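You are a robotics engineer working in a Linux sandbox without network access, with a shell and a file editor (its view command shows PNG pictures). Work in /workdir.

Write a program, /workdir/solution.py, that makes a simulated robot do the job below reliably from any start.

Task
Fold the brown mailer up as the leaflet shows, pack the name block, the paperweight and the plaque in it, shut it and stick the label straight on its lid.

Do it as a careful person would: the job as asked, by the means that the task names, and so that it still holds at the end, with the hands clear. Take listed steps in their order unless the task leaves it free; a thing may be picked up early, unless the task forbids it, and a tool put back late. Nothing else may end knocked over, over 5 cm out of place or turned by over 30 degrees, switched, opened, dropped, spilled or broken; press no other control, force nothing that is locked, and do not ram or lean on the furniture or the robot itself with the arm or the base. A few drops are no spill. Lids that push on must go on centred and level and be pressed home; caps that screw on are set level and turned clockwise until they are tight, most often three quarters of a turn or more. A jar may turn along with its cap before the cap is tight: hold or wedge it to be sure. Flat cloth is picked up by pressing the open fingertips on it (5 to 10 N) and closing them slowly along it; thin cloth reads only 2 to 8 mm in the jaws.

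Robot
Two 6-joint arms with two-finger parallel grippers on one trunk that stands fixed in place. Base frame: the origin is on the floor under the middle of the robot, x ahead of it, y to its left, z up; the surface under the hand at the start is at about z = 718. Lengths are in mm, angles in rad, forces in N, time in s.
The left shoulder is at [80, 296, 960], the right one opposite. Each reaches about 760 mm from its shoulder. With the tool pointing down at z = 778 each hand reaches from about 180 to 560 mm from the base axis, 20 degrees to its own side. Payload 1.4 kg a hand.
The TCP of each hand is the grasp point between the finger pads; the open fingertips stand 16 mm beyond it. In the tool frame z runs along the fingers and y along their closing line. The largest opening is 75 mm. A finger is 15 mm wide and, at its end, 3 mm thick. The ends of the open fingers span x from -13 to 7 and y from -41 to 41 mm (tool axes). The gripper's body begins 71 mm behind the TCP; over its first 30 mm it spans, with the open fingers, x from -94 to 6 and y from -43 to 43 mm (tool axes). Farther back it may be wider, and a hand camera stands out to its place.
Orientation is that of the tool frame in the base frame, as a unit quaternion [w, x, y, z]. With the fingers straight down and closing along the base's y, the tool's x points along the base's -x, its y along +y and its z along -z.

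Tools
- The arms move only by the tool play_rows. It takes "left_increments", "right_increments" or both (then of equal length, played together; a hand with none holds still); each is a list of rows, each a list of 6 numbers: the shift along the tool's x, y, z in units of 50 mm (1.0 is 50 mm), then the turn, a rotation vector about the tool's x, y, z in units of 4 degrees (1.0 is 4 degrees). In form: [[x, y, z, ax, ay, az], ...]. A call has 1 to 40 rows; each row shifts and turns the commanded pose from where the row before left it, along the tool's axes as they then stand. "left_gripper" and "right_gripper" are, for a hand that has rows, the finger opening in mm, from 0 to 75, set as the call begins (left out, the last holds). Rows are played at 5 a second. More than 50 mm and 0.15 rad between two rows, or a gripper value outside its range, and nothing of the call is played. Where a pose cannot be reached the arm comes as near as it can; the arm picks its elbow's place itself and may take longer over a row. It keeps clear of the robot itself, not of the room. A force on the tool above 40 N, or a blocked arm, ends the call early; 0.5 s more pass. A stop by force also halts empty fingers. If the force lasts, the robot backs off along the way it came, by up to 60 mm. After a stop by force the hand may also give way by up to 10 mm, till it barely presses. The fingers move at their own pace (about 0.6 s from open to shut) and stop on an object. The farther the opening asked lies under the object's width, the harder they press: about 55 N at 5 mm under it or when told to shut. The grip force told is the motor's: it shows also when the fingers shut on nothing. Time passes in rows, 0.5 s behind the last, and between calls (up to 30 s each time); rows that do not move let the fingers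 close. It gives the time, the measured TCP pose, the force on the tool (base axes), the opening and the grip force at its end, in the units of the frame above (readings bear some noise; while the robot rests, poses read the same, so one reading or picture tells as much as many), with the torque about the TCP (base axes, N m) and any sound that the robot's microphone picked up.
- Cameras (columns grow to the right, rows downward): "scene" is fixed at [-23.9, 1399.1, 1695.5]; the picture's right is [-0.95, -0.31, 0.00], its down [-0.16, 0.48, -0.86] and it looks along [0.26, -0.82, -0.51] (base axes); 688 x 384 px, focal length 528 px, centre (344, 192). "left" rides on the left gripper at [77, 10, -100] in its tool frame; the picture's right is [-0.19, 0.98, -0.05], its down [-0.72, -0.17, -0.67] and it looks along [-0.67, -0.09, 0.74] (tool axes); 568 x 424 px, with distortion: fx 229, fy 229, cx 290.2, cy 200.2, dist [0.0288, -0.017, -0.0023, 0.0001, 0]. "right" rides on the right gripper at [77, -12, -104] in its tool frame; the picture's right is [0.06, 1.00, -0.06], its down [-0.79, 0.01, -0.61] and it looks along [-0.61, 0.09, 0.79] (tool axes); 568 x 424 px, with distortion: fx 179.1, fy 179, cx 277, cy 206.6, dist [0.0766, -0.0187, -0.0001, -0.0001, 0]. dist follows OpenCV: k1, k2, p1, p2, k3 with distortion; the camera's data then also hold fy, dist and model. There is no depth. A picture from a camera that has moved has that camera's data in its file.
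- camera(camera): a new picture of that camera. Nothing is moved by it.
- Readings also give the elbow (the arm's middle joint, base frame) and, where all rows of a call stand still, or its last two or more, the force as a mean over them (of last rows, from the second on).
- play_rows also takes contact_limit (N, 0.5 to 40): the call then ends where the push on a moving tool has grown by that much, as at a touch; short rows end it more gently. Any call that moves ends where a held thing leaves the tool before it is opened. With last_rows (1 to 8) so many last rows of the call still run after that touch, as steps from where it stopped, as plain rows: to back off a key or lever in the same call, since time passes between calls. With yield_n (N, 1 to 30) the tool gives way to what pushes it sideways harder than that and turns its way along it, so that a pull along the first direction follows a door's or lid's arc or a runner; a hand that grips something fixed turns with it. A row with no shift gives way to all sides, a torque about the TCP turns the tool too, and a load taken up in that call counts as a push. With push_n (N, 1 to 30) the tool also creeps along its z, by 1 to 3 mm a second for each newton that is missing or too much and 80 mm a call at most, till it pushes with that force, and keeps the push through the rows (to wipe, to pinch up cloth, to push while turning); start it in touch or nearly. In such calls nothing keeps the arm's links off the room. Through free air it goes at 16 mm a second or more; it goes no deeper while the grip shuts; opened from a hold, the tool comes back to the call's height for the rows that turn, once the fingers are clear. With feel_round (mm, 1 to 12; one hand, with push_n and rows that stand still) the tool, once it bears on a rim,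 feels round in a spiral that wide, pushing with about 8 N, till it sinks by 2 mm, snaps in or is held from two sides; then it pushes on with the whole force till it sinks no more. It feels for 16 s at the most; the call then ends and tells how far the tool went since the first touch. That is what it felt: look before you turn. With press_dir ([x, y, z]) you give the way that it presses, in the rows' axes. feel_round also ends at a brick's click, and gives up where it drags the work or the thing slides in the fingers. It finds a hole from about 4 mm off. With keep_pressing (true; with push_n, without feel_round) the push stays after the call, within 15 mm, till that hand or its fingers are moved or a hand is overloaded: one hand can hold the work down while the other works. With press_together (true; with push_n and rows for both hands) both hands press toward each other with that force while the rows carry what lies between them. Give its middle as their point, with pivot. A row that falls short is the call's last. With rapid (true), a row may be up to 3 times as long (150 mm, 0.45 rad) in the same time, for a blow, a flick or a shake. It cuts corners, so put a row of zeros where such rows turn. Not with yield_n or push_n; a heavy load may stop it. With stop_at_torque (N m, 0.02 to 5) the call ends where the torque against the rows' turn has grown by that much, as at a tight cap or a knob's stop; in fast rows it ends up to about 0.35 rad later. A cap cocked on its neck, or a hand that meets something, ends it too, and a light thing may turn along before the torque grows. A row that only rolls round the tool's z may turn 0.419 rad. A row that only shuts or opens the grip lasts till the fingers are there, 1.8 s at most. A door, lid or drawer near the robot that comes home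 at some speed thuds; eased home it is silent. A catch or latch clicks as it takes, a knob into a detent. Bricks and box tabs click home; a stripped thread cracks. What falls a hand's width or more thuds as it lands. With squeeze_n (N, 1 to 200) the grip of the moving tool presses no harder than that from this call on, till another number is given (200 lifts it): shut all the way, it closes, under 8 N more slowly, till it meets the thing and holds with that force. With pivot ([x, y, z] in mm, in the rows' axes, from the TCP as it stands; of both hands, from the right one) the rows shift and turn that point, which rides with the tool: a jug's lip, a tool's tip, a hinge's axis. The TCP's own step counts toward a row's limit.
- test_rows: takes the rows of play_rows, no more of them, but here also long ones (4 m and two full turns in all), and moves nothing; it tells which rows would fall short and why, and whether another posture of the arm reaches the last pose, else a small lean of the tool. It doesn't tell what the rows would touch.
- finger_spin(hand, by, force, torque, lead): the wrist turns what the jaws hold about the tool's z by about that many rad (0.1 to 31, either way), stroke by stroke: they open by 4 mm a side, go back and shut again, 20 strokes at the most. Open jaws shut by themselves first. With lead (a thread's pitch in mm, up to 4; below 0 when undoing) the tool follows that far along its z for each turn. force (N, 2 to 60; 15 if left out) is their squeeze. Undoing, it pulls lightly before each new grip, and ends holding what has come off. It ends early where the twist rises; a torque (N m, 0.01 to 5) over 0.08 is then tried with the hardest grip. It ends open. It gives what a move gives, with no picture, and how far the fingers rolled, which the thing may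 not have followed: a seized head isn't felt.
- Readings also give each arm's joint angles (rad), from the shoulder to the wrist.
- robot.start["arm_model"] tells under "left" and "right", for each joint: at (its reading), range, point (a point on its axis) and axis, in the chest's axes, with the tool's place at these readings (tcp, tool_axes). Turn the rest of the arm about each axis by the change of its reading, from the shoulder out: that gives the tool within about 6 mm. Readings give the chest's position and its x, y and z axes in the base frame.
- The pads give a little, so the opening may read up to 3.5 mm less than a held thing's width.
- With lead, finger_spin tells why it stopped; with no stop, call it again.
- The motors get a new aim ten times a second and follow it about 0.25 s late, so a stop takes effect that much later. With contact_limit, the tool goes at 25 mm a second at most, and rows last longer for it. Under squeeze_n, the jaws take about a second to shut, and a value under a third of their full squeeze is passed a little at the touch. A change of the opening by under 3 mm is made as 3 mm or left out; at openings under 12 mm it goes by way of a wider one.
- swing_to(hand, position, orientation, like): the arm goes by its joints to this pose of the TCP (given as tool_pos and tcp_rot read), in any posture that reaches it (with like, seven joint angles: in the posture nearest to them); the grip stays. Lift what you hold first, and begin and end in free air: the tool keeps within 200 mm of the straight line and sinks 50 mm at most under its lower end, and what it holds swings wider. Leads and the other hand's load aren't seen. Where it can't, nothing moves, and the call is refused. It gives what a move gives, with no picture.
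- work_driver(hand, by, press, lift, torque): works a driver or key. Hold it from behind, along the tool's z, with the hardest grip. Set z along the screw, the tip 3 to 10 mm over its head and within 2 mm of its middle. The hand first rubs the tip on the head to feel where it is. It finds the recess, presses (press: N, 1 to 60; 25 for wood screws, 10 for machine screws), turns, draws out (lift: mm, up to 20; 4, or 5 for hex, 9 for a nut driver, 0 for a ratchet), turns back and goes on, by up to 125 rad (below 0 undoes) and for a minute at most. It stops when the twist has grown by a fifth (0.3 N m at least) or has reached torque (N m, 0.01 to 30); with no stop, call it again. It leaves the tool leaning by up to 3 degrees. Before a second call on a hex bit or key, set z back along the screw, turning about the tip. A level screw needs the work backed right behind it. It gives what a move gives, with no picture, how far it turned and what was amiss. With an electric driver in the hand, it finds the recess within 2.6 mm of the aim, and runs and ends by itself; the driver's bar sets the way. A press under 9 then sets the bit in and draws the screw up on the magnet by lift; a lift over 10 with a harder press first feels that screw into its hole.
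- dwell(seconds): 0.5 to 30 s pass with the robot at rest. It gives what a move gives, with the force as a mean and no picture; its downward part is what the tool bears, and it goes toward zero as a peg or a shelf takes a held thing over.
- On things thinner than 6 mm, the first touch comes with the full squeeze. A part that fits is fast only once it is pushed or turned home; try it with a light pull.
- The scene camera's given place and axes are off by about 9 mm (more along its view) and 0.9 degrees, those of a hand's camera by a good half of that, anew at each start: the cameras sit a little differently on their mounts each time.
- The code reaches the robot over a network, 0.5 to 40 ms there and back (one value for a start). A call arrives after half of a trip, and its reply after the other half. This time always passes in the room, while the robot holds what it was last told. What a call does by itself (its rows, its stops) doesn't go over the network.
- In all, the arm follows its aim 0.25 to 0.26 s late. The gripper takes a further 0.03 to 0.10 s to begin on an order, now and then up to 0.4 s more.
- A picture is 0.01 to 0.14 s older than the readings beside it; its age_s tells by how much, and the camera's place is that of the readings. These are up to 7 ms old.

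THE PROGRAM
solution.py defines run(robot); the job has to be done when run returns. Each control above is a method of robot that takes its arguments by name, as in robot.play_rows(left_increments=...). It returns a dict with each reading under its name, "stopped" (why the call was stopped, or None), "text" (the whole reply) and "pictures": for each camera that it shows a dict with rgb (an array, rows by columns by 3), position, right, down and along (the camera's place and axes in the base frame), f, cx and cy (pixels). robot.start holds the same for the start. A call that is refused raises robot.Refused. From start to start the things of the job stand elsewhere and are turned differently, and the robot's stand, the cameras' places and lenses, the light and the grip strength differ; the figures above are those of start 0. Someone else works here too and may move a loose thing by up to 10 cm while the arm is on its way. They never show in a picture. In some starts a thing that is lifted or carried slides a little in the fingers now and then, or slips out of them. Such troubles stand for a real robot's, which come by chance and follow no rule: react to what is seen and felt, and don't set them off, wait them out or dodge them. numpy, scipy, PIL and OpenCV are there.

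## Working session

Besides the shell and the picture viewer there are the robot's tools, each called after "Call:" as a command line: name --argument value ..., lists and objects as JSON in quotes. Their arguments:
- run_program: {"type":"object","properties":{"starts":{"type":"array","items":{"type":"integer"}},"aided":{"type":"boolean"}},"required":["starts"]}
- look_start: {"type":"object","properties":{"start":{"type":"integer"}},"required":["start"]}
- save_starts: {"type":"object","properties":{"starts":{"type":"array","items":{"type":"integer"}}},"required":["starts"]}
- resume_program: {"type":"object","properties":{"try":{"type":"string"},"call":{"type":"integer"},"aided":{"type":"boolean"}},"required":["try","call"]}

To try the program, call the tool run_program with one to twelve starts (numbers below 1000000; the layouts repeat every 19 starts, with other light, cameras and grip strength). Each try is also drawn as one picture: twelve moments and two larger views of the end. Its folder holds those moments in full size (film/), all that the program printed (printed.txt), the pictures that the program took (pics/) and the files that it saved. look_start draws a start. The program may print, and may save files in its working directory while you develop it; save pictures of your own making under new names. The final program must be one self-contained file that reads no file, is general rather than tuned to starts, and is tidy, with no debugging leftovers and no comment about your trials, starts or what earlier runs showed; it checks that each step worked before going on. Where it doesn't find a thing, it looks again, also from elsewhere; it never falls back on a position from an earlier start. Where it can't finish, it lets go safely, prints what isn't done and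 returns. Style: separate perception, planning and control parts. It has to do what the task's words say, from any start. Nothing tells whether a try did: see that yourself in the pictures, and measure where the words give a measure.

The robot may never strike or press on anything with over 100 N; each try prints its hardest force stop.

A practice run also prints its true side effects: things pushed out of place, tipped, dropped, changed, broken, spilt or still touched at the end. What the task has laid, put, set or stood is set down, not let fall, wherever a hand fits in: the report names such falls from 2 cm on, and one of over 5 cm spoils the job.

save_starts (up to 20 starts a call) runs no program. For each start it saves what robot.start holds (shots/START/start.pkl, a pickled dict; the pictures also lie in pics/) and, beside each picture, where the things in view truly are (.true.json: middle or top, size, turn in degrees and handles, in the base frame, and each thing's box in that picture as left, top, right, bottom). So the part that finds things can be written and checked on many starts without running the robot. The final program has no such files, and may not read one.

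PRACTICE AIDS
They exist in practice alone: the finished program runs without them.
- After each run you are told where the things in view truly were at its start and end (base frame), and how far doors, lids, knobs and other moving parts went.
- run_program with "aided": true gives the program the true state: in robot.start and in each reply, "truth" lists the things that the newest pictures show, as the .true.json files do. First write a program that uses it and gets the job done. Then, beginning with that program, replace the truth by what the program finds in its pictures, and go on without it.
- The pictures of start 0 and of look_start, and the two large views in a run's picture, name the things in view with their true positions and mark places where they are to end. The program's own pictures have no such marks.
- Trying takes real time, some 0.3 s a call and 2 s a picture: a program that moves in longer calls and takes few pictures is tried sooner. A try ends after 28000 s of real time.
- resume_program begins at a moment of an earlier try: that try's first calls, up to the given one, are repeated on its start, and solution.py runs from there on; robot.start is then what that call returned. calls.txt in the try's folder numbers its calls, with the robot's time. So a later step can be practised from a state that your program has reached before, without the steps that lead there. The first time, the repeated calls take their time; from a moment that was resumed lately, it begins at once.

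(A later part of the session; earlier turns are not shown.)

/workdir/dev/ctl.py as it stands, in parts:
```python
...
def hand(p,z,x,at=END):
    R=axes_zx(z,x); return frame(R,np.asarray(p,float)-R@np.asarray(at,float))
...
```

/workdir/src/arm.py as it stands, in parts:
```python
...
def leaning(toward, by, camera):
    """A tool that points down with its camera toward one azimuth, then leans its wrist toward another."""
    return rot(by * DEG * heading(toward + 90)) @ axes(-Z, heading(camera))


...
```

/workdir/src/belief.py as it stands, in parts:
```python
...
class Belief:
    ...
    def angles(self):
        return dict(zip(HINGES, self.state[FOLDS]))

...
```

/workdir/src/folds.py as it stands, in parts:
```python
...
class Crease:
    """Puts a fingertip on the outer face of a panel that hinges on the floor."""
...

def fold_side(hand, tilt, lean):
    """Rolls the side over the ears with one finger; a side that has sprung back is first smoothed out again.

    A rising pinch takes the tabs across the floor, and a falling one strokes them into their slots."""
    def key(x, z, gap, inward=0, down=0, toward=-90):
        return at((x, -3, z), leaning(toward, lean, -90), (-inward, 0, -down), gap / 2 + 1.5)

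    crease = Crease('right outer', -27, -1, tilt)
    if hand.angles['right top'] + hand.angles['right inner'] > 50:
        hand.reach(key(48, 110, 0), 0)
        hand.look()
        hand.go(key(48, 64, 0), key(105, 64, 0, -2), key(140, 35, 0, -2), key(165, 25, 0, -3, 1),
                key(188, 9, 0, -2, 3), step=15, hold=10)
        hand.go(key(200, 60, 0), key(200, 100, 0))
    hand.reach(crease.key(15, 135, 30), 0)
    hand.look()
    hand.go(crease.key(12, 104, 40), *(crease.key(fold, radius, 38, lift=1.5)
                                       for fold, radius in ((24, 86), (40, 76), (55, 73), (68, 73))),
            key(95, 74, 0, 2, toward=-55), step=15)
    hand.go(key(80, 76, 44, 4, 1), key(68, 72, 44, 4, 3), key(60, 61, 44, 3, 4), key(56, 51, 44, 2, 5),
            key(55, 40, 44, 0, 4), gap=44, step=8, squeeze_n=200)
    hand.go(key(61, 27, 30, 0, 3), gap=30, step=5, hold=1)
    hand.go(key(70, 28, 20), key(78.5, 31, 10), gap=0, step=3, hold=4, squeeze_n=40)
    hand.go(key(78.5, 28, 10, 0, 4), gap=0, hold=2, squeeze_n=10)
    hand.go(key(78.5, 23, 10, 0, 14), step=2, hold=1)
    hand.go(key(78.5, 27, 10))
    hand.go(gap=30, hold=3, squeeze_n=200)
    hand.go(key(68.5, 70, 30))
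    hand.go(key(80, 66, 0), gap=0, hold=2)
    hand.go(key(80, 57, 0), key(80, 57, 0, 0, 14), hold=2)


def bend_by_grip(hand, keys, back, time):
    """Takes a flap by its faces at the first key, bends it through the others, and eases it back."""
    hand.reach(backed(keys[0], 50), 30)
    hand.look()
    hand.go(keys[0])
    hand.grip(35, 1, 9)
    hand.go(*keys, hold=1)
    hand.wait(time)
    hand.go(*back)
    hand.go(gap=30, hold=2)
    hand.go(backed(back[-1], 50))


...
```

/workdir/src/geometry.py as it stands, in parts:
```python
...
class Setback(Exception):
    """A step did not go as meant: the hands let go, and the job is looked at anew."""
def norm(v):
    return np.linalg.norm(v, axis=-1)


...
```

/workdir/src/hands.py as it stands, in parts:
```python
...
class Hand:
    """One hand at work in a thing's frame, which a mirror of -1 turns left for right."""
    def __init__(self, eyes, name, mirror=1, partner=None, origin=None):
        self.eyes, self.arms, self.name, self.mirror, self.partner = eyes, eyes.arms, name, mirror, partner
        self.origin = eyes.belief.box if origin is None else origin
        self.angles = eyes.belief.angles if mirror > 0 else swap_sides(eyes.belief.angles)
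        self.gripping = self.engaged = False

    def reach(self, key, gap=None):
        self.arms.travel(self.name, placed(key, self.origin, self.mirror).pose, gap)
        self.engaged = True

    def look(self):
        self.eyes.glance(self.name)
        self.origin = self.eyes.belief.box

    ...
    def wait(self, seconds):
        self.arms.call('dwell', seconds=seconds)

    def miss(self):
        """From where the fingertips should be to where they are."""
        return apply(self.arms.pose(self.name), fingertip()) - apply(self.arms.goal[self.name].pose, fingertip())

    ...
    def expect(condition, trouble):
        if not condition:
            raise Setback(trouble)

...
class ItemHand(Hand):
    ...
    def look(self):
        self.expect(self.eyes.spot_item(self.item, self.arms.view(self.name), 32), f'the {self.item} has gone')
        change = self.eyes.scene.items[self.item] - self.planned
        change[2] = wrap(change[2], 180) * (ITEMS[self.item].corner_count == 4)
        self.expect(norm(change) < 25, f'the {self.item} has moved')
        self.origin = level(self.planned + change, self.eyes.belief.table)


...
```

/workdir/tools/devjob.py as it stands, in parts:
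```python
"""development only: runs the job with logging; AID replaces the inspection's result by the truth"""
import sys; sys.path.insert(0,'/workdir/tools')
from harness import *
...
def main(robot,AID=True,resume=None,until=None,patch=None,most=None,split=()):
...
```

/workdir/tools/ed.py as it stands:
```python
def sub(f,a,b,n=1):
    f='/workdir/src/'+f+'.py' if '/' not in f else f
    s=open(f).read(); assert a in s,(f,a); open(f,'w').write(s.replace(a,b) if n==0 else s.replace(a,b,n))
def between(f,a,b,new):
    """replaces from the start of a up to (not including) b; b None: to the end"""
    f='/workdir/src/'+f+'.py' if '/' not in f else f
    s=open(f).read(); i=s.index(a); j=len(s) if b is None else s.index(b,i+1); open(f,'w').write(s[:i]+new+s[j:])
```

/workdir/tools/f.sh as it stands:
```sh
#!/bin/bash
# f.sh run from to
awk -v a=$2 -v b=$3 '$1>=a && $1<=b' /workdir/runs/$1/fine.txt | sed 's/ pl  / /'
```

```bash
cd /workdir; cat > /tmp/e.py <<'E'
import sys; sys.path.insert(0,'/workdir/tools')
from ed import *
between('folds','def fold_side','def bend_by_grip','''def fold_side(hand, tilt, lean):
    """Stands the side up and rolls it over the ears with one finger, which keeps close to the creases.

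    A rising pinch takes the tabs across the floor, and a falling one strokes them into their slots."""
    def key(x, z, gap, inward=0, down=0, toward=-90):
        return at((x, -3, z), leaning(toward, lean, -90), (-inward, 0, -down), gap / 2 + 1.5)

    crease = Crease('right outer', -27, -1, tilt)
    if hand.angles['right top'] + hand.angles['right inner'] < 55:
        hand.reach(crease.key(15, 135, 30), 0)
        hand.look()
        hand.go(crease.key(12, 104, 40), *(crease.key(fold, radius, 38, lift=1.5)
                                           for fold, radius in ((24, 86), (40, 76), (55, 70), (68, 70))),
                key(95, 72, 0, 2, toward=-55), step=15)
        rolling = (80, 76, 4, 1), (68, 72, 4, 3), (60, 61, 3, 4)
    else:
        hand.reach(crease.key(12, 110, 35), 0)
        hand.look()
        hand.go(*(crease.key(fold, radius, 42, lift=fold / 25)
                  for fold, radius in ((9, 65), (25, 48), (45, 44), (65, 44), (80, 44))),
                key(89, 46, 0, 4, toward=-55), step=15)
        hand.go(key(89, 46, 44, 5), gap=44, hold=1)
        rolling = (88, 54, 6, 0), (84, 58, 7, 5), (76, 57, 7, 7), (66, 55, 5, 6)
    hand.go(*(key(x, z, 44, inward, down) for x, z, inward, down in (*rolling, (56, 51, 2, 5), (53, 38, 0, 4))),
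            gap=44, step=8, squeeze_n=200)
    hand.go(key(58, 23, 33, 0, 3), gap=33, step=5, hold=1)
    for height in (19, 15, 22):
        hand.go(key(68, height, 22), key(78.5, height + 3, 10), gap=0, step=3, hold=3, squeeze_n=200)
        hand.go(key(78.5, height, 10, 0, 4), gap=0, hold=2, squeeze_n=10)
        hand.go(key(78.5, height - 5, 10, 0, 14), step=2, hold=1)
        hand.go(key(78.5, height - 1, 10))
        if hand.heard_click():
            break
        hand.go(key(72, height, 18), gap=18, hold=2)
    hand.go(gap=30, hold=3, squeeze_n=200)
    hand.go(key(68.5, 70, 30))
    hand.go(key(80, 66, 0), gap=0, hold=2)
    hand.go(key(80, 57, 0), key(80, 57, 0, 0, 14), hold=2)


''')
sub('hands','''        self.gripping = self.engaged = False
''','''        self.gripping = self.engaged = False
        self.earlier_clicks = self.arms.clicks
''')
sub('hands','''    def miss(self):''','''    def heard_click(self):
        return self.arms.clicks > self.earlier_clicks

    def miss(self):''')
E
python /tmp/e.py; cat > solution.py <<'E'
import sys; sys.path.insert(0,'/workdir/tools')
from devjob import *
import hands
def patch(job,spy,L):
    go=Hand.go; S={'n':0}
    def g(self,*k,**o):
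        if o.get('gap')==33 and not S['n']: S['n']=1; go(self,*k,**o); raise Setback('test')
        go(self,*k,**o)
    Hand.go=g
def run(robot): main(robot,resume='094_start43/at458',most=3,split=('fold_side','g'),patch=patch,until='pack')
E
```

```text
(no output)
```

Call:
resume_program --try "094_start43" --call 458 --aided true

```text
start 43: the program ran to its end; ended at 1206 s after 153 calls; force stops 0; side effects: none; picture: runs/095_start43/film.png
truly, at the start (base frame, mm): brown mailer middle [424.0, 35.0, 727.0], turned -129.0 degrees; name block middle [550.0, 259.0, 735.0], turned -27.0 degrees; brown mailer inside top [427.0, 32.0, 729.0], turned -129.0 degrees; paperweight middle [452.0, 266.0, 734.0], turned 74.0 degrees; plaque middle [659.0, 201.0, 734.0], turned -131.0 degrees; label middle [504.0, -354.0, 801.0], turned -87.0 degrees; brown mailer left front ear middle [430.0, 169.0, 727.0], turned to -0.0 degrees (shut 90.0, open 0.0); brown mailer right front ear middle [294.0, 0.0, 727.0], turned to -0.0 degrees (shut 90.0, open 0.0); brown mailer right inner wall middle [313.0, -104.0, 727.0], turned to 0.0 degrees (shut 90.0, open 0.0); brown mailer right wall top middle [332.0, -80.0, 727.0], turned to 0.0 degrees (shut 90.0, open 0.0); brown mailer front wall middle [361.0, 85.0, 727.0], turned to 0.0 degrees (shut 90.0, open 0.0); brown mailer right outer wall middle [352.0, -56.0, 727.0], turned to -0.0 degrees (shut 90.0, open 0.0); brown mailer left outer wall middle [497.0, 125.0, 727.0], turned to -0.0 degrees (shut 90.0, open 0.0); brown mailer left wall top middle [516.0, 149.0, 727.0], turned to 0.0 degrees (shut 90.0, open 0.0); brown mailer left inner wall middle [535.0, 173.0, 727.0], turned to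 0.0 degrees (shut 90.0, open 0.0); brown mailer right back ear middle [419.0, -100.0, 727.0], turned to 0.0 degrees (shut 90.0, open 0.0)
truly, at the end (base frame, mm): brown mailer middle [385.0, 53.0, 727.0], turned -92.0 degrees; name block middle [550.0, 259.0, 735.0], turned -27.0 degrees; brown mailer inside top [389.0, 53.0, 729.0], turned -92.0 degrees; plaque middle [659.0, 201.0, 734.0], turned -131.0 degrees; label middle [504.0, -354.0, 801.0], turned -87.0 degrees; brown mailer left inner wall middle [388.0, 156.0, 798.0], turned to 21.0 degrees (shut 90.0, open 0.0); brown mailer left wall top middle [389.0, 174.0, 774.0], turned to 55.4 degrees (shut 90.0, open 0.0); brown mailer left lid wing middle [459.0, 148.0, 833.0], turned to 0.1 degrees (shut 90.0, open 0.0); brown mailer left front ear middle [357.0, 139.0, 754.0], turned to 90.9 degrees (shut 90.0, open 0.0); brown mailer left outer wall middle [388.0, 158.0, 749.0], turned to 52.0 degrees (shut 90.0, open 0.0); brown mailer left back ear middle [419.0, 138.0, 754.0], turned to 86.7 degrees (shut 90.0, open 0.0); label feeder middle [547.0, -352.0, 763.0], turned -87.0 degrees; brown mailer tuck flap middle [478.0, 50.0, 904.0], turned to -1.1 degrees (shut 90.0, open 0.0); brown mailer right lid wing middle [453.0, -46.0, 833.0], turned to 0.1 degrees (shut 90.0, open 0.0); brown mailer lid middle [456.0, 51.0, 832.0], turned to -14.8 degrees (shut 90.0, open 0.0); brown mailer front wall middle [331.0, 55.0, 754.0], turned to 87.7 degrees (shut 90.0, open 0.0)
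truly, parts that move: brown mailer left front ear turns from 90 (shut) to 0 (open) degrees: -0 at the start, -0 to 101.3 on the way, 90.9 at the end; brown mailer right front ear turns from 90 (shut) to 0 (open) degrees: -0 at the start, -0 to 97.1 on the way, 89.4 at the end; brown mailer right inner wall turns from 90 (shut) to 0 (open) degrees: 0 at the start, 0 to 111.6 on the way, 96.5 at the end; brown mailer right wall top turns from 90 (shut) to 0 (open) degrees: 0 at the start, 0 to 87 on the way, 82.7 at the end; brown mailer front wall turns from 90 (shut) to 0 (open) degrees: 0 at the start, 0 to 91.8 on the way, 87.7 at the end; brown mailer right outer wall turns from 90 (shut) to 0 (open) degrees: -0 at the start, -0 to 91.2 on the way, 89.5 at the end; brown mailer left outer wall turns from 90 (shut) to 0 (open) degrees: -0 at the start, -0 to 90.8 on the way, 52 at the end; brown mailer left wall top turns from 90 (shut) to 0 (open) degrees: 0 at the start, 0 to 99.2 on the way, 55.4 at the end
```

```bash
cd /workdir; python tools/l.py 095; tools/f.sh 095_start43 458 800 | grep "lo\|lt\|li" | tail -42
```

```text
== 095_start43
S11@458 F458 l-1[0,28]r0 !! 487 test @ fold_side:228 =[394,68,-91] lfe89 lbe90 lo64 lt66 li21 F493 l-1[15,28]r0 =[393,63,-91] lfe91 lbe87 lo66 lt55 F551 l-1[0,28]r1 =[385,53,-92] lo62 !! 609 could not roll the left side in: test @ complete:46
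473 l[-165,-28,32] d[3,-1,0] F[0,4,-2] g0 lo36
474 l[-145,-28,48] d[3,-1,2] F[0,-4,1] g0 lo50
475 l[-126,-27,58] d[5,0,2] F[-4,4,2] g0 lo57 lt5 li4
476 l[-112,-27,66] d[4,0,3] F[-2,2,-1] g0 lo70 lt3 li2
477 l[-94,-3,72] d[2,-1,1] F[-1,5,-2] g0 lo86
478 l[-103,-4,76] d[-1,-1,0] F[-6,-2,-1] g44 lo90 lt15 li9
479 l[-94,-4,70] d[-3,-2,-2] F[-5,0,2] g44 lt45 li10
480 l[-82,-3,59] d[1,-1,-2] F[-3,-2,3] g44 lbe90 lt80
481 l[-76,-4,48] d[3,-2,-3] F[-2,-1,3] g44 lt99
482 l[-75,-3,36] d[1,-1,-2] F[-1,-1,4] g44 li28
483 l[-73,-1,23] d[2,1,0] F[0,-1,3] g33 li45
485 l[-76,-17,82] d[-1,-1,-2] F[0,1,-2] g33 lt66 li24
487 r[44,-4,62] d[2,-2,-1] F[-3,2,-1] g51 lo64
492 r[68,-36,102] d[0,0,0] F[-1,2,-2] g75 li21
505 l[-199,-26,22] d[0,0,1] F[-1,0,2] g0 lo51 lt55
509 l[-118,-26,34] d[3,0,4] F[1,-2,1] g0 lo53
510 l[-105,-26,42] d[4,0,3] F[-2,2,-1] g0 lo71
511 l[-95,-26,45] d[4,0,2] F[-2,3,-2] g0 lo85
512 l[-89,-10,44] d[1,-8,-2] F[-3,2,-2] g0 lbe90 lo90
540 l[-95,-4,70] d[-6,-2,0] F[-1,0,-2] g30 lfe92 lo78
541 l[-86,-3,67] d[0,-1,1] F[-2,-3,1] g0 lo69 lt65
542 l[-86,-3,58] d[0,-1,1] F[0,-1,4] g0 lbe87 lo66 lt83 li27
543 l[-87,-5,55] d[-1,-3,-2] F[-2,-3,20] g0 lt85
545 l[-86,-15,118] d[0,1,-1] F[-1,-1,-3] g0 lt55 li21
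563 l[-199,-19,21] d[1,3,1] F[0,-3,1] g0 lo52
568 l[-105,-20,42] d[6,1,5] F[-1,3,-2] g0 lo70
569 l[-95,-20,45] d[5,1,4] F[-2,2,-2] g0 lbe89 lo83
570 l[-89,-2,46] d[4,-4,0] F[-3,1,-1] g0 lo90
598 l[-97,1,69] d[-3,0,-1] F[1,3,-1] g30 lfe91 lbe88 lo78
599 l[-90,3,66] d[1,1,0] F[-2,-2,0] g0 lo66 lt66
600 l[-90,3,58] d[1,1,1] F[0,-1,3] g0 lo63 lt83 li27
601 l[-91,1,55] d[0,-1,-3] F[-2,-2,18] g0 lt86
603 l[-91,-12,119] d[-1,1,0] F[0,0,-2] g0 lt55 li21
611 r[408,-105,282] d[0,-1,0] F[1,2,3] g75 lo52
```

```bash
cd /workdir; tools/f.sh 095_start43 512 524
```

```text
512 l[-89,-10,44] d[1,-8,-2] F[-3,2,-2] g0 lbe90 lo90
513 l[-113,-9,45] d[1,-7,-1] F[-6,-1,3] g44 y65
514 l[-112,-9,51] d[1,-7,-3] F[-6,0,-6] g44
515 l[-111,-10,53] d[-2,-8,-5] F[-7,3,-6] g43
516 l[-110,-11,53] d[-9,-9,-4] F[-12,-3,6] g43
517 l[-110,-12,53] d[-19,-10,-2] F[-13,-5,14] g43 lfe94
518 l[-111,-12,52] d[-30,-10,1] F[-13,-4,18] g43 lfe95
519 l[-115,-7,43] d[-37,-5,5] F[-12,-5,28] g43 lfe97 lbe97
520 l[-115,-3,30] d[-38,-1,7] F[-12,-4,31] g31 lfe101 lbe101
521 l[-101,0,22] d[-19,2,3] F[-7,-1,11] g0 lfe98 lbe98
522 l[-101,0,22] d[-14,2,0] F[-3,2,-1] g0
523 l[-101,-1,21] d[-14,1,2] F[-7,2,11] g0
524 l[-107,-5,11] d[-20,-3,-3] F[-7,3,16] g0
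```

```bash
cd /workdir; cat > /tmp/e.py <<'E'
import sys; sys.path.insert(0,'/workdir/tools')
from ed import *
sub('folds','''        hand.go(key(89, 46, 44, 5), gap=44, hold=1)
        rolling = (88, 54, 6, 0), (84, 58, 7, 5), (76, 57, 7, 7), (66, 55, 5, 6)''','''        hand.go(key(89, 46, 44, 4), gap=44, hold=1)
        hand.wait(CREASE_TIME)
        rolling = (100, 54, 0, 0), (100, 72, 0, 0), (92, 72, 2, 0), (78, 72, 3, 1), (64, 66, 4, 2)''')
E
python /tmp/e.py
```

```text
(no output)
```

Call:
resume_program --try "094_start43" --call 458 --aided true

```text
start 43: the program ran to its end; ended at 1232 s after 163 calls; force stops 6, the hardest at 59 N; side effects: none; picture: runs/096_start43/film.png
truly, at the start (base frame, mm): brown mailer middle [424.0, 35.0, 727.0], turned -129.0 degrees; name block middle [550.0, 259.0, 735.0], turned -27.0 degrees; brown mailer inside top [427.0, 32.0, 729.0], turned -129.0 degrees; paperweight middle [452.0, 266.0, 734.0], turned 74.0 degrees; plaque middle [659.0, 201.0, 734.0], turned -131.0 degrees; label middle [504.0, -354.0, 801.0], turned -87.0 degrees; brown mailer left front ear middle [430.0, 169.0, 727.0], turned to -0.0 degrees (shut 90.0, open 0.0); brown mailer right front ear middle [294.0, 0.0, 727.0], turned to -0.0 degrees (shut 90.0, open 0.0); brown mailer right inner wall middle [313.0, -104.0, 727.0], turned to 0.0 degrees (shut 90.0, open 0.0); brown mailer right wall top middle [332.0, -80.0, 727.0], turned to 0.0 degrees (shut 90.0, open 0.0); brown mailer front wall middle [361.0, 85.0, 727.0], turned to 0.0 degrees (shut 90.0, open 0.0); brown mailer right outer wall middle [352.0, -56.0, 727.0], turned to -0.0 degrees (shut 90.0, open 0.0); brown mailer left outer wall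 middle [497.0, 125.0, 727.0], turned to -0.0 degrees (shut 90.0, open 0.0); brown mailer left wall top middle [516.0, 149.0, 727.0], turned to 0.0 degrees (shut 90.0, open 0.0); brown mailer left inner wall middle [535.0, 173.0, 727.0], turned to 0.0 degrees (shut 90.0, open 0.0); brown mailer right back ear middle [419.0, -100.0, 727.0], turned to 0.0 degrees (shut 90.0, open 0.0)
truly, at the end (base frame, mm): brown mailer middle [400.0, 64.0, 727.0], turned -98.0 degrees; name block middle [550.0, 259.0, 735.0], turned -27.0 degrees; brown mailer inside top [404.0, 63.0, 729.0], turned -98.0 degrees; plaque middle [659.0, 201.0, 734.0], turned -131.0 degrees; label middle [504.0, -354.0, 801.0], turned -87.0 degrees; label feeder middle [547.0, -352.0, 763.0], turned -87.0 degrees; brown mailer left wall top middle [418.0, 184.0, 774.0], turned to 49.6 degrees (shut 90.0, open 0.0); brown mailer left inner wall middle [414.0, 157.0, 780.0], turned to 71.6 degrees (shut 90.0, open 0.0); brown mailer left lid wing middle [484.0, 149.0, 833.0], turned to 0.1 degrees (shut 90.0, open 0.0); brown mailer left front ear middle [382.0, 153.0, 754.0], turned to 88.0 degrees (shut 90.0, open 0.0); brown mailer left outer wall middle [415.0, 168.0, 749.0], turned to 51.2 degrees (shut 90.0, open 0.0); brown mailer right lid wing middle [456.0, -42.0, 833.0], turned to 0.1 degrees (shut 90.0, open 0.0); brown mailer right wall top middle [388.0, -21.0, 783.0], turned to 82.7 degrees (shut 90.0, open 0.0); brown mailer tuck flap middle [491.0, 50.0, 905.0], turned to -1.1 degrees (shut 90.0, open 0.0); brown mailer left back ear middle [443.0, 144.0, 754.0], turned to 87.1 degrees (shut 90.0, open 0.0); brown mailer right outer wall middle [388.0, -24.0, 755.0], turned to 89.5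 degrees (shut 90.0, open 0.0)
truly, parts that move: brown mailer left front ear turns from 90 (shut) to 0 (open) degrees: -0 at the start, -0 to 90.5 on the way, 88 at the end; brown mailer right front ear turns from 90 (shut) to 0 (open) degrees: -0 at the start, -0 to 89.4 on the way, 89.4 at the end; brown mailer right inner wall turns from 90 (shut) to 0 (open) degrees: 0 at the start, 0 to 96.5 on the way, 96.5 at the end; brown mailer right wall top turns from 90 (shut) to 0 (open) degrees: 0 at the start, 0 to 82.7 on the way, 82.7 at the end; brown mailer front wall turns from 90 (shut) to 0 (open) degrees: 0 at the start, 0 to 87.9 on the way, 87.9 at the end; brown mailer right outer wall turns from 90 (shut) to 0 (open) degrees: -0 at the start, -0 to 89.5 on the way, 89.5 at the end; brown mailer left outer wall turns from 90 (shut) to 0 (open) degrees: -0 at the start, -0 to 90.5 on the way, 51.2 at the end; brown mailer left wall top turns from 90 (shut) to 0 (open) degrees: 0 at the start, 0 to 99.3 on the way, 49.6 at the end
```

```bash
cd /workdir; python tools/l.py 096; tools/f.sh 096_start43 512 545
```

```text
== 096_start43
S11@458 F458 l-1[0,28]r0 !! 487 test @ fold_side:229 =[394,68,-91] lfe90 lo64 lt65 li21 F493 l-1[15,28]r0 > 521 l row2 49 N > 522 stopped (left hand): the force on the tool passed its limit at 46 N (the readings ar > 525 stopped (left hand): the force on the tool passed its limit at 49 N (the readings ar > 537 stopped (left hand): the force on the tool passed its limit at 59 N (the readings ar =[405,64,-98] lo52 lt47 li72 F559 l-1[0,28]r1 =[400,64,-98] lt50 !! 619 could not roll the left side in: test @ complete:46
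512 l[-89,-12,43] d[1,-9,-2] F[-5,-1,-1] g0 lo90
513 l[-113,-10,44] d[0,-8,-2] F[-5,0,0] g44 y66
514 dw 
515 l[-127,-7,53] d[-2,-5,-2] F[0,3,-1] g44 lo77
516 l[-125,-4,72] d[0,-2,0] F[1,1,-2] g44 lbe87 lo58
517 l[-112,-2,73] d[5,0,1] F[-2,0,2] g44 lo64 lt59
518 l[-94,-3,73] d[8,0,1] F[-3,-2,1] g44 lo73 lt61
519 l[-78,-2,67] d[10,0,1] F[-3,-3,2] g44 lo79 lt68 li23
520 l[-79,-4,53] d[2,-1,2] F[-3,-5,13] g44 lo75 lt83 li29
521 l[-82,-3,52] d[-5,1,14] F[-1,-7,15] g44 lfe88 lt76 li38
522 sw 
523 l[-82,-2,53] d[-4,1,14] F[0,-6,11] g44
524 l[-85,-3,52] d[-7,3,29] F[0,-5,15] g34 lo77 lt70 li48 yaw-92
525 sw  li47 x396
526 l[-85,-2,54] d[-7,4,30] F[-2,-4,6] g34
527 l[-86,-2,56] d[-4,9,36] F[2,-6,19] g6 lfe90 lbe90 lo90 lt65 li114 x398 yaw-94
528 l[-86,-2,56] d[0,10,34] F[3,0,6] g6 lt63 li116
529 l[-87,-3,55] d[-1,9,36] F[0,-7,20] g7 lt68 li102
530 l[-89,-7,48] d[-3,5,34] F[1,-11,36] g7 lt74 li99
531 l[-87,-2,55] d[0,10,37] F[1,-2,11] g8
532 l[-88,-2,55] d[-4,10,35] F[-1,-4,9] g18 lo81 lt60 li67
533 l[-86,-1,54] d[-5,11,39] F[-1,-8,24] g6 lo90 lt48 li125
534 l[-86,-3,55] d[-1,12,37] F[1,-5,12] g6 lt46
535 l[-87,-3,54] d[-2,11,39] F[2,-7,26] g7 lt49 li124
536 l[-86,-2,55] d[-1,13,45] F[1,-5,17] g7 x400
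537 sw  lt51 li122
538 l[-86,-1,55] d[-1,15,45] F[-1,-6,10] g7
539 l[-83,0,61] d[0,23,51] F[1,-1,-5] g7 lt47 x404 yaw-97 tilt2
540 l[-80,7,71] d[3,31,56] F[1,3,-2] g18 lfe88 lbe87 lo52 li72 y64 tilt0
541 l[-78,7,80] d[3,32,57] F[-1,0,-3] g0
542 l[-82,6,82] d[3,31,57] F[2,3,-1] g0
543 l[-83,2,75] d[2,27,53] F[-1,-2,1] g0
544 l[-88,-13,60] d[-3,12,43] F[0,1,1] g0
545 l[-82,5,77] d[3,30,56] F[0,-1,-1] g0
```

```bash
cd /workdir; cat > /tmp/e.py <<'E'
import sys; sys.path.insert(0,'/workdir/tools')
from ed import *
sub('folds',"(100, 54, 0, 0), (100, 72, 0, 0), (92, 72, 2, 0), (78, 72, 3, 1), (64, 66, 4, 2)","(100, 54, 0, 0), (100, 72, 0, 0), (76, 71, 4, 1), (46, 65, 6, 1), (40, 58, 5, 3), (44, 48, 2, 3)")
sub('folds',"(60, 61, 3, 4)\n","(60, 61, 3, 4), (56, 51, 2, 5)\n")
sub('folds',"(*rolling, (56, 51, 2, 5), (53, 38, 0, 4))),\n            gap=44, step=8, squeeze_n=200)\n","rolling), gap=44, step=8, squeeze_n=200)\n    hand.go(key(52, 43, 44, 0, 3), step=4)\n    hand.expect(hand.miss()[2] < 6, 'the side lies on the ears')\n")
E
python /tmp/e.py; sed -i "s/,until='pack'//" solution.py
```

```text
(no output)
```

Call:
resume_program --try "094_start43" --call 458 --aided true

```text
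start 43: the program ran to its end; ended at 1176 s after 113 calls; force stops 0; side effects: none; picture: runs/097_start43/film.png
truly, at the start (base frame, mm): brown mailer middle [424.0, 35.0, 727.0], turned -129.0 degrees; name block middle [550.0, 259.0, 735.0], turned -27.0 degrees; brown mailer inside top [427.0, 32.0, 729.0], turned -129.0 degrees; paperweight middle [452.0, 266.0, 734.0], turned 74.0 degrees; plaque middle [659.0, 201.0, 734.0], turned -131.0 degrees; label middle [504.0, -354.0, 801.0], turned -87.0 degrees; brown mailer left front ear middle [430.0, 169.0, 727.0], turned to -0.0 degrees (shut 90.0, open 0.0); brown mailer right front ear middle [294.0, 0.0, 727.0], turned to -0.0 degrees (shut 90.0, open 0.0); brown mailer right inner wall middle [313.0, -104.0, 727.0], turned to 0.0 degrees (shut 90.0, open 0.0); brown mailer right wall top middle [332.0, -80.0, 727.0], turned to 0.0 degrees (shut 90.0, open 0.0); brown mailer front wall middle [361.0, 85.0, 727.0], turned to 0.0 degrees (shut 90.0, open 0.0); brown mailer right outer wall middle [352.0, -56.0, 727.0], turned to -0.0 degrees (shut 90.0, open 0.0); brown mailer left outer wall middle [497.0, 125.0, 727.0], turned to -0.0 degrees (shut 90.0, open 0.0); brown mailer left wall top middle [516.0, 149.0, 727.0], turned to 0.0 degrees (shut 90.0, open 0.0); brown mailer left inner wall middle [535.0, 173.0, 727.0], turned to 0.0 degrees (shut 90.0, open 0.0); brown mailer right back ear middle [419.0, -100.0, 727.0], turned to 0.0 degrees (shut 90.0, open 0.0)
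truly, at the end (base frame, mm): brown mailer middle [392.0, 62.0, 727.0], turned -91.0 degrees; name block middle [550.0, 259.0, 735.0], turned -27.0 degrees; brown mailer inside top [396.0, 62.0, 729.0], turned -91.0 degrees; plaque middle [659.0, 201.0, 734.0], turned -131.0 degrees; label middle [504.0, -354.0, 801.0], turned -87.0 degrees; brown mailer left inner wall middle [394.0, 166.0, 798.0], turned to 20.9 degrees (shut 90.0, open 0.0); brown mailer left wall top middle [395.0, 184.0, 774.0], turned to 55.9 degrees (shut 90.0, open 0.0); brown mailer left lid wing middle [464.0, 158.0, 833.0], turned to 0.1 degrees (shut 90.0, open 0.0); brown mailer left front ear middle [362.0, 150.0, 754.0], turned to 85.1 degrees (shut 90.0, open 0.0); brown mailer left outer wall middle [394.0, 168.0, 749.0], turned to 51.9 degrees (shut 90.0, open 0.0); brown mailer left back ear middle [425.0, 148.0, 754.0], turned to 86.2 degrees (shut 90.0, open 0.0); label feeder middle [547.0, -352.0, 763.0], turned -87.0 degrees; brown mailer tuck flap middle [483.0, 60.0, 905.0], turned to -1.1 degrees (shut 90.0, open 0.0); brown mailer lid middle [461.0, 61.0, 832.0], turned to -14.6 degrees (shut 90.0, open 0.0); brown mailer front wall middle [337.0, 64.0, 754.0], turned to 87.7 degrees (shut 90.0, open 0.0); brown mailer right lid wing middle [459.0, -36.0, 833.0], turned to 0.1 degrees (shut 90.0, open 0.0)
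truly, parts that move: brown mailer left front ear turns from 90 (shut) to 0 (open) degrees: -0 at the start, -0 to 90.9 on the way, 85.1 at the end; brown mailer right front ear turns from 90 (shut) to 0 (open) degrees: -0 at the start, -0 to 89.4 on the way, 89.4 at the end; brown mailer right inner wall turns from 90 (shut) to 0 (open) degrees: 0 at the start, 0 to 96.5 on the way, 96.5 at the end; brown mailer right wall top turns from 90 (shut) to 0 (open) degrees: 0 at the start, 0 to 82.7 on the way, 82.7 at the end; brown mailer front wall turns from 90 (shut) to 0 (open) degrees: 0 at the start, 0 to 87.9 on the way, 87.7 at the end; brown mailer right outer wall turns from 90 (shut) to 0 (open) degrees: -0 at the start, -0 to 89.5 on the way, 89.5 at the end; brown mailer left outer wall turns from 90 (shut) to 0 (open) degrees: -0 at the start, -0 to 90.5 on the way, 51.9 at the end; brown mailer left wall top turns from 90 (shut) to 0 (open) degrees: 0 at the start, 0 to 99.4 on the way, 55.9 at the end
```

```bash
cd /workdir; python tools/l.py 097; tools/f.sh 097_start43 517 532
```

```text
== 097_start43
S11@458 F458 l-1[0,28]r0 !! 487 test @ fold_side:230 =[393,68,-91] lfe89 lo64 lt66 li21 F493 l-1[15,28]r0 !! 525 the side lies on the ears @ fold_side:229  =[393,65,-91] lo52 lt56 F531 l-1[0,20]r0 =[392,62,-91] lfe85 !! 569 could not roll the left side in: the side lies on the ears @ complete:46
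517 l[-91,-1,73] d[10,2,2] F[-2,-2,1] g44 lo74 lt62
518 l[-57,1,70] d[14,3,4] F[-6,-4,5] g44 lo70 lt65
519 l[-58,4,66] d[7,6,8] F[-12,-2,21] g43 lo67 lt69 li23
520 l[-65,9,56] d[4,11,8] F[-8,-1,19] g43 lo57 lt86 li28
521 l[-70,9,53] d[7,11,10] F[2,-6,27] g44
522 l[-70,9,54] d[7,12,11] F[2,-8,26] g44 lfe89
523 l[-76,-17,104] d[1,-1,0] F[0,4,-2] g44 lo52 lt56 li21
524 r[24,4,5] d[1,4,2] F[-1,0,0] g51
525 r[40,-5,61] d[0,-1,-2] F[-2,3,-1] g51
526 sw 
527 sw 
528 l[-75,-10,197] d[0,-2,0] F[-2,-3,-1] g75
530 r[65,-36,103] d[0,0,1] F[-2,2,-1] g75
532 l[-290,-134,282] d[0,-1,0] F[0,3,3] g75
```

```bash
cd /workdir; cat > /tmp/e.py <<'E'
import sys; sys.path.insert(0,'/workdir/tools')
from ed import *
between('folds',"        rolling = (80, 76","    else:\n        hand.reach(crease.key(12, 110","        gap, rolling = 44, ((80, 76, 4, 1), (68, 72, 4, 3), (60, 61, 3, 4), (56, 51, 2, 5), (53, 42, 0, 3))\n")
between('folds',"        hand.go(key(89, 46, 44, 4)","    hand.expect(hand.miss()[2] < 6",'''        hand.wait(CREASE_TIME)
        hand.go(key(104, 54, 0), key(104, 72, 0))
        hand.go(key(104, 72, 66), gap=66)
        gap, rolling = 66, ((78, 69, 3, 1), (56, 62, 5, 2), (44, 56, 5, 3), (42, 49, 3, 3), (44, 42, 1, 3))
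    hand.go(*(key(x, z, gap, inward, down) for x, z, inward, down in rolling), gap=gap, step=8, squeeze_n=200)
''')
E
python /tmp/e.py
```

```text
(no output)
```

Call:
resume_program --try "094_start43" --call 458 --aided true

```text
start 43: the program ran to its end; ended at 1233 s after 157 calls; force stops 0; side effects: none; picture: runs/098_start43/film.png
truly, at the start (base frame, mm): brown mailer middle [424.0, 35.0, 727.0], turned -129.0 degrees; name block middle [550.0, 259.0, 735.0], turned -27.0 degrees; brown mailer inside top [427.0, 32.0, 729.0], turned -129.0 degrees; paperweight middle [452.0, 266.0, 734.0], turned 74.0 degrees; plaque middle [659.0, 201.0, 734.0], turned -131.0 degrees; label middle [504.0, -354.0, 801.0], turned -87.0 degrees; brown mailer left front ear middle [430.0, 169.0, 727.0], turned to -0.0 degrees (shut 90.0, open 0.0); brown mailer right front ear middle [294.0, 0.0, 727.0], turned to -0.0 degrees (shut 90.0, open 0.0); brown mailer right inner wall middle [313.0, -104.0, 727.0], turned to 0.0 degrees (shut 90.0, open 0.0); brown mailer right wall top middle [332.0, -80.0, 727.0], turned to 0.0 degrees (shut 90.0, open 0.0); brown mailer front wall middle [361.0, 85.0, 727.0], turned to 0.0 degrees (shut 90.0, open 0.0); brown mailer right outer wall middle [352.0, -56.0, 727.0], turned to -0.0 degrees (shut 90.0, open 0.0); brown mailer left outer wall middle [497.0, 125.0, 727.0], turned to -0.0 degrees (shut 90.0, open 0.0); brown mailer left wall top middle [516.0, 149.0, 727.0], turned to 0.0 degrees (shut 90.0, open 0.0); brown mailer left inner wall middle [535.0, 173.0, 727.0], turned to 0.0 degrees (shut 90.0, open 0.0); brown mailer right back ear middle [419.0, -100.0, 727.0], turned to 0.0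 degrees (shut 90.0, open 0.0)
truly, at the end (base frame, mm): brown mailer middle [390.0, 67.0, 727.0], turned -91.0 degrees; name block middle [550.0, 259.0, 735.0], turned -27.0 degrees; brown mailer inside top [394.0, 67.0, 729.0], turned -91.0 degrees; plaque middle [659.0, 201.0, 734.0], turned -131.0 degrees; label middle [504.0, -354.0, 801.0], turned -87.0 degrees; brown mailer left inner wall middle [392.0, 197.0, 771.0], turned to 6.6 degrees (shut 90.0, open 0.0); brown mailer left lid wing middle [456.0, 163.0, 834.0], turned to 0.0 degrees (shut 90.0, open 0.0); brown mailer left wall top middle [392.0, 208.0, 743.0], turned to 93.0 degrees (shut 90.0, open 0.0); brown mailer left front ear middle [360.0, 153.0, 754.0], turned to 89.2 degrees (shut 90.0, open 0.0); brown mailer left outer wall middle [392.0, 182.0, 733.0], turned to 12.9 degrees (shut 90.0, open 0.0); brown mailer left back ear middle [421.0, 153.0, 753.0], turned to 87.1 degrees (shut 90.0, open 0.0); brown mailer tuck flap middle [472.0, 66.0, 906.0], turned to -1.1 degrees (shut 90.0, open 0.0); label feeder middle [547.0, -352.0, 763.0], turned -87.0 degrees; brown mailer lid middle [454.0, 66.0, 833.0], turned to -14.6 degrees (shut 90.0, open 0.0); brown mailer front wall middle [336.0, 68.0, 754.0], turned to 88.0 degrees (shut 90.0, open 0.0); brown mailer right lid wing middle [453.0, -31.0, 834.0], turned to 0.1 degrees (shut 90.0, open 0.0)
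truly, parts that move: brown mailer left front ear turns from 90 (shut) to 0 (open) degrees: -0 at the start, -0 to 121.8 on the way, 89.2 at the end; brown mailer right front ear turns from 90 (shut) to 0 (open) degrees: -0 at the start, -0 to 89.4 on the way, 89.4 at the end; brown mailer right inner wall turns from 90 (shut) to 0 (open) degrees: 0 at the start, 0 to 96.6 on the way, 96.6 at the end; brown mailer right wall top turns from 90 (shut) to 0 (open) degrees: 0 at the start, 0 to 82.7 on the way, 82.6 at the end; brown mailer front wall turns from 90 (shut) to 0 (open) degrees: 0 at the start, 0 to 88.3 on the way, 88 at the end; brown mailer right outer wall turns from 90 (shut) to 0 (open) degrees: -0 at the start, -0 to 89.5 on the way, 89.5 at the end; brown mailer left outer wall turns from 90 (shut) to 0 (open) degrees: -0 at the start, -0.1 to 90.5 on the way, 12.9 at the end; brown mailer left wall top turns from 90 (shut) to 0 (open) degrees: 0 at the start, 0 to 166.8 on the way, 93 at the end
```

```bash
cd /workdir; python tools/l.py 098; tools/f.sh 098_start43 517 532
```

```text
== 098_start43
S11@458 F458 l-1[0,28]r0 !! 487 test @ fold_side:230 =[394,68,-91] lfe89 lo63 lt66 li21 F493 l-1[0,20]r0 =[393,68,-91] b90 lfe116 lbe117 lo7 lt154 li23 F553 l-1[15,20]r0 =[390,67,-91] lfe89 lbe87 lo13 lt93 li7 !! 613 could not roll the left side in: test @ complete:46
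517 l[-104,0,70] d[7,2,1] F[-2,-2,2] g66 lo74 lt63
518 l[-74,1,64] d[15,3,2] F[0,-2,2] g66 lo81 lt69 li23
519 l[-67,1,60] d[10,3,4] F[-7,-2,9] g66 lo68 lt65 li21
520 l[-74,1,53] d[1,3,4] F[-8,-1,13] g66 lo59 lt82
521 l[-87,1,42] d[-9,4,0] F[-4,0,5] g67 lo42 lt96
522 l[-104,2,29] d[-29,4,6] F[-9,-2,19] g33 b89 lfe85 lbe79 lo20 lt109 li18
523 l[-119,3,28] d[-39,6,9] F[-8,-3,19] g6 lbe64 lo-0 lt152 li-39
524 l[-126,3,31] d[-41,6,8] F[-6,-3,14] g2 lbe70 lt146 li-42
525 l[-118,3,24] d[-33,6,5] F[-4,0,20] g8 lt167 li-51
526 l[-111,3,16] d[-26,5,2] F[-2,-2,25] g17 lbe79 lt164 li-33
527 l[-110,4,20] d[-25,6,2] F[-7,0,1] g18 lt155 li-24
528 l[-91,0,20] d[-9,2,1] F[-3,2,1] g18 lfe103 lbe104 lo7 lt160 li-4
529 l[-89,-1,19] d[-9,2,4] F[-2,-1,12] g8 lfe100 lbe98 lo-0 li-2
530 l[-91,0,20] d[-7,2,2] F[1,2,7] g8
531 l[-85,0,13] d[0,2,-2] F[0,0,0] g0 lfe108 lbe109 lt156 li16
532 l[-86,-3,5] d[-1,0,-5] F[0,0,5] g0 lfe113 lbe113 lo2 lt154 li26
```

```bash
cd /workdir; cat > /tmp/e.py <<'E'
import sys; sys.path.insert(0,'/workdir/tools')
from ed import *
between('folds',"        gap, rolling = 44","    else:\n        hand.reach(crease.key(12, 110",'''        hand.go(key(80, 76, 44, 4, 1), key(68, 72, 44, 4, 3), key(60, 61, 44, 3, 4), key(56, 51, 44, 2, 5),
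                gap=44, step=8, squeeze_n=200)
''')
between('folds',"        gap, rolling = 66","    hand.expect(hand.miss()[2] < 6",'''        hand.go(key(78, 69, 66, 1, 1), key(58, 63, 66, 1.5, 2), key(50, 56, 66, 1.5, 3), key(48, 47, 66, 1, 4), step=8)
        hand.go(key(48, 46, 36, 4, 4), gap=36, step=5, hold=1, squeeze_n=200)
    hand.go(key(53, 38, 38, 0, 3), gap=38, step=5)
''')
sub('folds',"hand.expect(hand.miss()[2] < 6, 'the side lies on the ears')","hand.expect(hand.miss()[2] < 7 and norm(hand.miss()) < 15, 'the side is caught on the ears')")
E
python /tmp/e.py
```

```text
(no output)
```

Call:
resume_program --try "094_start43" --call 458 --aided true

```text
start 43: the program ran to its end; ended at 1357 s after 223 calls; force stops 0; side effects: none; picture: runs/099_start43/film.png
truly, at the start (base frame, mm): brown mailer middle [424.0, 35.0, 727.0], turned -129.0 degrees; name block middle [550.0, 259.0, 735.0], turned -27.0 degrees; brown mailer inside top [427.0, 32.0, 729.0], turned -129.0 degrees; paperweight middle [452.0, 266.0, 734.0], turned 74.0 degrees; plaque middle [659.0, 201.0, 734.0], turned -131.0 degrees; label middle [504.0, -354.0, 801.0], turned -87.0 degrees; brown mailer left front ear middle [430.0, 169.0, 727.0], turned to -0.0 degrees (shut 90.0, open 0.0); brown mailer right front ear middle [294.0, 0.0, 727.0], turned to -0.0 degrees (shut 90.0, open 0.0); brown mailer right inner wall middle [313.0, -104.0, 727.0], turned to 0.0 degrees (shut 90.0, open 0.0); brown mailer right wall top middle [332.0, -80.0, 727.0], turned to 0.0 degrees (shut 90.0, open 0.0); brown mailer front wall middle [361.0, 85.0, 727.0], turned to 0.0 degrees (shut 90.0, open 0.0); brown mailer right outer wall middle [352.0,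 -56.0, 727.0], turned to -0.0 degrees (shut 90.0, open 0.0); brown mailer left outer wall middle [497.0, 125.0, 727.0], turned to -0.0 degrees (shut 90.0, open 0.0); brown mailer left wall top middle [516.0, 149.0, 727.0], turned to 0.0 degrees (shut 90.0, open 0.0); brown mailer left inner wall middle [535.0, 173.0, 727.0], turned to 0.0 degrees (shut 90.0, open 0.0); brown mailer right back ear middle [419.0, -100.0, 727.0], turned to 0.0 degrees (shut 90.0, open 0.0)
truly, at the end (base frame, mm): brown mailer middle [391.0, 67.0, 727.0], turned -90.0 degrees; name block middle [414.0, 85.0, 738.0], turned -93.0 degrees; brown mailer inside top [395.0, 67.0, 729.0], turned -90.0 degrees; paperweight middle [389.0, 24.0, 737.0], turned -5.0 degrees; plaque middle [651.0, 179.0, 734.0], turned -113.0 degrees; label middle [504.0, -354.0, 801.0], turned -87.0 degrees; brown mailer left lid wing middle [459.0, 164.0, 833.0], turned to 0.1 degrees (shut 90.0, open 0.0); brown mailer left wall top middle [391.0, 152.0, 782.0], turned to 91.1 degrees (shut 90.0, open 0.0); brown mailer left outer wall middle [391.0, 156.0, 755.0], turned to 89.5 degrees (shut 90.0, open 0.0); brown mailer left inner wall middle [391.0, 148.0, 755.0], turned to 88.2 degrees (shut 90.0, open 0.0); brown mailer tuck flap middle [477.0, 66.0, 906.0], turned to -1.0 degrees (shut 90.0, open 0.0); label feeder middle [547.0, -352.0, 763.0], turned -87.0 degrees; brown mailer lid middle [458.0, 67.0, 833.0], turned to -14.2 degrees (shut 90.0, open 0.0); brown mailer front wall middle [337.0, 67.0, 754.0], turned to 89.0 degrees (shut 90.0, open 0.0); brown mailer right lid wing middle [457.0, -30.0, 833.0], turned to 0.1 degrees (shut 90.0, open 0.0); brown mailer right wall top middle [390.0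, -18.0, 783.0], turned to 82.7 degrees (shut 90.0, open 0.0)
truly, parts that move: brown mailer left front ear turns from 90 (shut) to 0 (open) degrees: -0 at the start, -0 to 90.6 on the way, 89.4 at the end; brown mailer right front ear turns from 90 (shut) to 0 (open) degrees: -0 at the start, -0 to 89.5 on the way, 89.5 at the end; brown mailer right inner wall turns from 90 (shut) to 0 (open) degrees: 0 at the start, 0 to 96.5 on the way, 96.5 at the end; brown mailer right wall top turns from 90 (shut) to 0 (open) degrees: 0 at the start, 0 to 82.7 on the way, 82.7 at the end; brown mailer front wall turns from 90 (shut) to 0 (open) degrees: 0 at the start, 0 to 89.3 on the way, 89 at the end; brown mailer right outer wall turns from 90 (shut) to 0 (open) degrees: -0 at the start, -0 to 89.5 on the way, 89.5 at the end; brown mailer left outer wall turns from 90 (shut) to 0 (open) degrees: -0 at the start, -0 to 90.5 on the way, 89.5 at the end; brown mailer left wall top turns from 90 (shut) to 0 (open) degrees: 0 at the start, 0 to 99.3 on the way, 91.1 at the end
```

```bash
cd /workdir; python tools/l.py 099; tools/f.sh 099_start43 517 532
```

```text
== 099_start43
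S11@458 F458 l-1[0,28]r0 !! 487 test @ fold_side:232 =[394,68,-91] lfe89 lo62 lt66 li21 F493 l-1[15,28]r0 > 526 heard: click, click =[393,67,-91] lbe90 lo90 lt91 li88
S12@541 carry 544 name block l [557,255,333] > [399,64,-91] put 572 nam[-15,20,11,-2,0] = f89
S13@576 carry 579 paperweight l [477,402,-6] > [399,64,-91] put 606 pap[43,-2,10,85,0] =[391,67,-90]
S14@610 carry 613 plaque l [670,196,229] > [397,64,-90] !! 629 the fingers missed their hold @ carry:128 pick_up:26 grip:168  = carry 638 plaque l [657,175,-116] > [397,64,-90] !! 644 the plaque has moved @ carry:128 pick_up:22 look:229  = carry 653 plaque l [644,174,336] > [650,200,40] = carry 669 plaque l [658,177,247] > [397,64,-90] = !! 679 could not pack the plaque: the plaque has moved @ complete:46
517 l[-110,-1,70] d[1,0,0] F[-2,-3,1] g66 lo72 lt65
518 l[-88,-3,63] d[3,-2,0] F[-1,1,2] g66 lbe89 lo82 lt70 li23
519 l[-81,-3,55] d[3,-2,-1] F[-2,-2,1] g66 lo87 lt75 li25
520 l[-81,-4,46] d[1,-2,-1] F[0,0,3] g66 lt84 li28
521 l[-68,-5,45] d[-1,-3,-1] F[-6,0,1] g36 lo90 li31
522 l[-73,-3,37] d[-1,-1,-1] F[-1,0,2] g36 lt96
523 l[-74,-2,22] d[1,0,-1] F[0,0,4] g33 lt99 li46
524 l[-79,-2,21] d[1,0,2] F[-5,-5,17] g18 lbe90 lt82 li83
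525 l[-84,-2,23] d[1,0,1] F[0,-3,2] g9 lt69 li111
526 l[-84,-3,20] d[0,-1,1] F[-1,-3,16] g9 lt80 li100
527 l[-86,-2,13] d[-1,-1,-1] F[0,-2,18] g9 b89
528 l[-84,-1,15] d[0,1,-2] F[0,1,-2] g9
529 l[-84,-1,17] d[1,1,-1] F[0,1,-2] g30
530 l[-86,-3,67] d[-1,-1,-3] F[0,1,-2] g30
531 l[-80,-1,66] d[1,1,0] F[-1,-1,1] g0 li99
532 l[-79,-1,57] d[2,0,0] F[-1,-1,5] g0
```

```bash
cd /workdir; awk '/STEP 12/{p=1} p' runs/099_start43/log.txt | grep -v "^END" | cut -c1-150; tools/f.sh 099_start43 613 632; tools/f.sh 099_start43 653 668
```

```text
STEP 12 pack the name block @ 541
spot 544 name block True [557,255,153] e[1,0,1]
carry 544 name block l [557,255,333] > [399,64,-91]
spot 547 name block True [558,256,149] e[1,1,-4]
spot 549 name block True [555,257,154] e[-1,2,1]
put 572 nam[-15,20,11,-2,0]
= 576 t1171 [393,67,-91] f89
STEP 13 pack the paperweight @ 576
spot 579 paperweight True [477,402,-6] e[1,-1,0]
carry 579 paperweight l [477,402,-6] > [399,64,-91]
spot 581 paperweight True [478,403,35] e[1,0,0]
spot 583 paperweight True [478,403,69] e[1,0,0]
put 606 pap[43,-2,10,85,0]
= 610 t1223 [391,67,-90]
STEP 14 pack the plaque @ 610
spot 613 plaque True [670,196,49] e[5,-1,0]
carry 613 plaque l [670,196,229] > [397,64,-90]
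spot 615 plaque True [660,202,33] e[-5,4,-16]
spot 617 plaque True [650,211,-134] e[-14,16,-3]
!! 629 the fingers missed their hold @ carry:128 pick_up:26 grip:168 expect:205
= 635 t1264 [391,67,-90]
spot 638 plaque True [657,175,-116] e[0,0,-3]
carry 638 plaque l [657,175,-116] > [397,64,-90]
spot 640 plaque True [660,171,-114] e[3,-4,-1]
spot 642 plaque True [642,186,158] e[-15,11,-89]
!! 644 the plaque has moved @ carry:128 pick_up:22 look:229 expect:205
= 650 t1290 [391,67,-90]
spot 653 plaque True [644,174,156] e[-13,-2,89]
carry 653 plaque l [644,174,336] > [650,200,40]
spot 656 plaque True [649,187,158] e[-8,12,-89]
spot 658 plaque True [630,195,161] e[-27,20,-86]
!! 660 the plaque has moved @ carry:128 pick_up:22 look:229 expect:205
= 666 t1320 [391,67,-90]
spot 669 plaque True [658,177,67] e[1,2,0]
carry 669 plaque l [658,177,247] > [397,64,-90]
spot 671 plaque True [646,173,156] e[-11,-2,89]
!! 673 the plaque has moved @ carry:128 pick_up:20 look:229 expect:205
= 679 t1348 [391,67,-90]
!! 679 could not pack the plaque: the plaque has moved @ complete:46
614 l[-133,270,55] d[0,-3,1] F[1,-9,1] g75
616 l[-138,250,14] d[0,-13,-14] F[1,0,0] g75
618 l[-147,254,9] d[0,1,0] F[0,-5,0] g75
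619 l[-147,254,7] d[0,0,2] F[0,-1,1] g75
620 l[-147,253,3] d[0,0,2] F[0,0,1] g75
621 l[-148,252,-1] d[0,-1,-2] F[0,1,10] g75
622 l[-147,252,0] d[0,-1,-2] F[0,4,6] g75
623 l[-147,252,0] d[0,-1,-2] F[1,4,6] g75
624 l[-146,254,4] d[2,0,2] F[0,-2,0] g75
625 l[-146,251,5] d[1,-2,-1] F[-1,-6,1] g75
626 l[-148,251,4] d[0,-2,-1] F[0,1,-1] g0
627 l[-148,251,4] d[0,-2,-1] F[0,0,-1] g0
628 l[-148,251,6] d[0,-2,0] F[-1,3,-1] g20
629 l[-161,239,62] d[-1,-1,-1] F[0,5,-1] g20
630 sw 
631 sw 
632 l[-32,0,145] d[2,0,2] F[-1,0,1] g75
654 l[-134,184,85] d[2,2,2] F[0,-4,0] g62
655 l[-110,247,56] d[0,1,2] F[-1,-5,1] g62
657 l[-122,253,31] d[1,1,2] F[0,-1,0] g62
659 l[-122,253,31] d[1,1,2] F[0,-3,2] g62
660 l[-131,233,85] d[0,-1,-1] F[2,6,-1] g62
661 sw 
662 sw 
663 l[-32,0,144] d[2,0,1] F[0,1,0] g75
665 r[113,-26,167] d[-1,0,1] F[1,1,2] g75
667 r[418,-127,282] d[0,-3,0] F[-1,-2,-3] g75
668 l[-146,197,96] d[1,-1,0] F[-2,-7,0] g75
```

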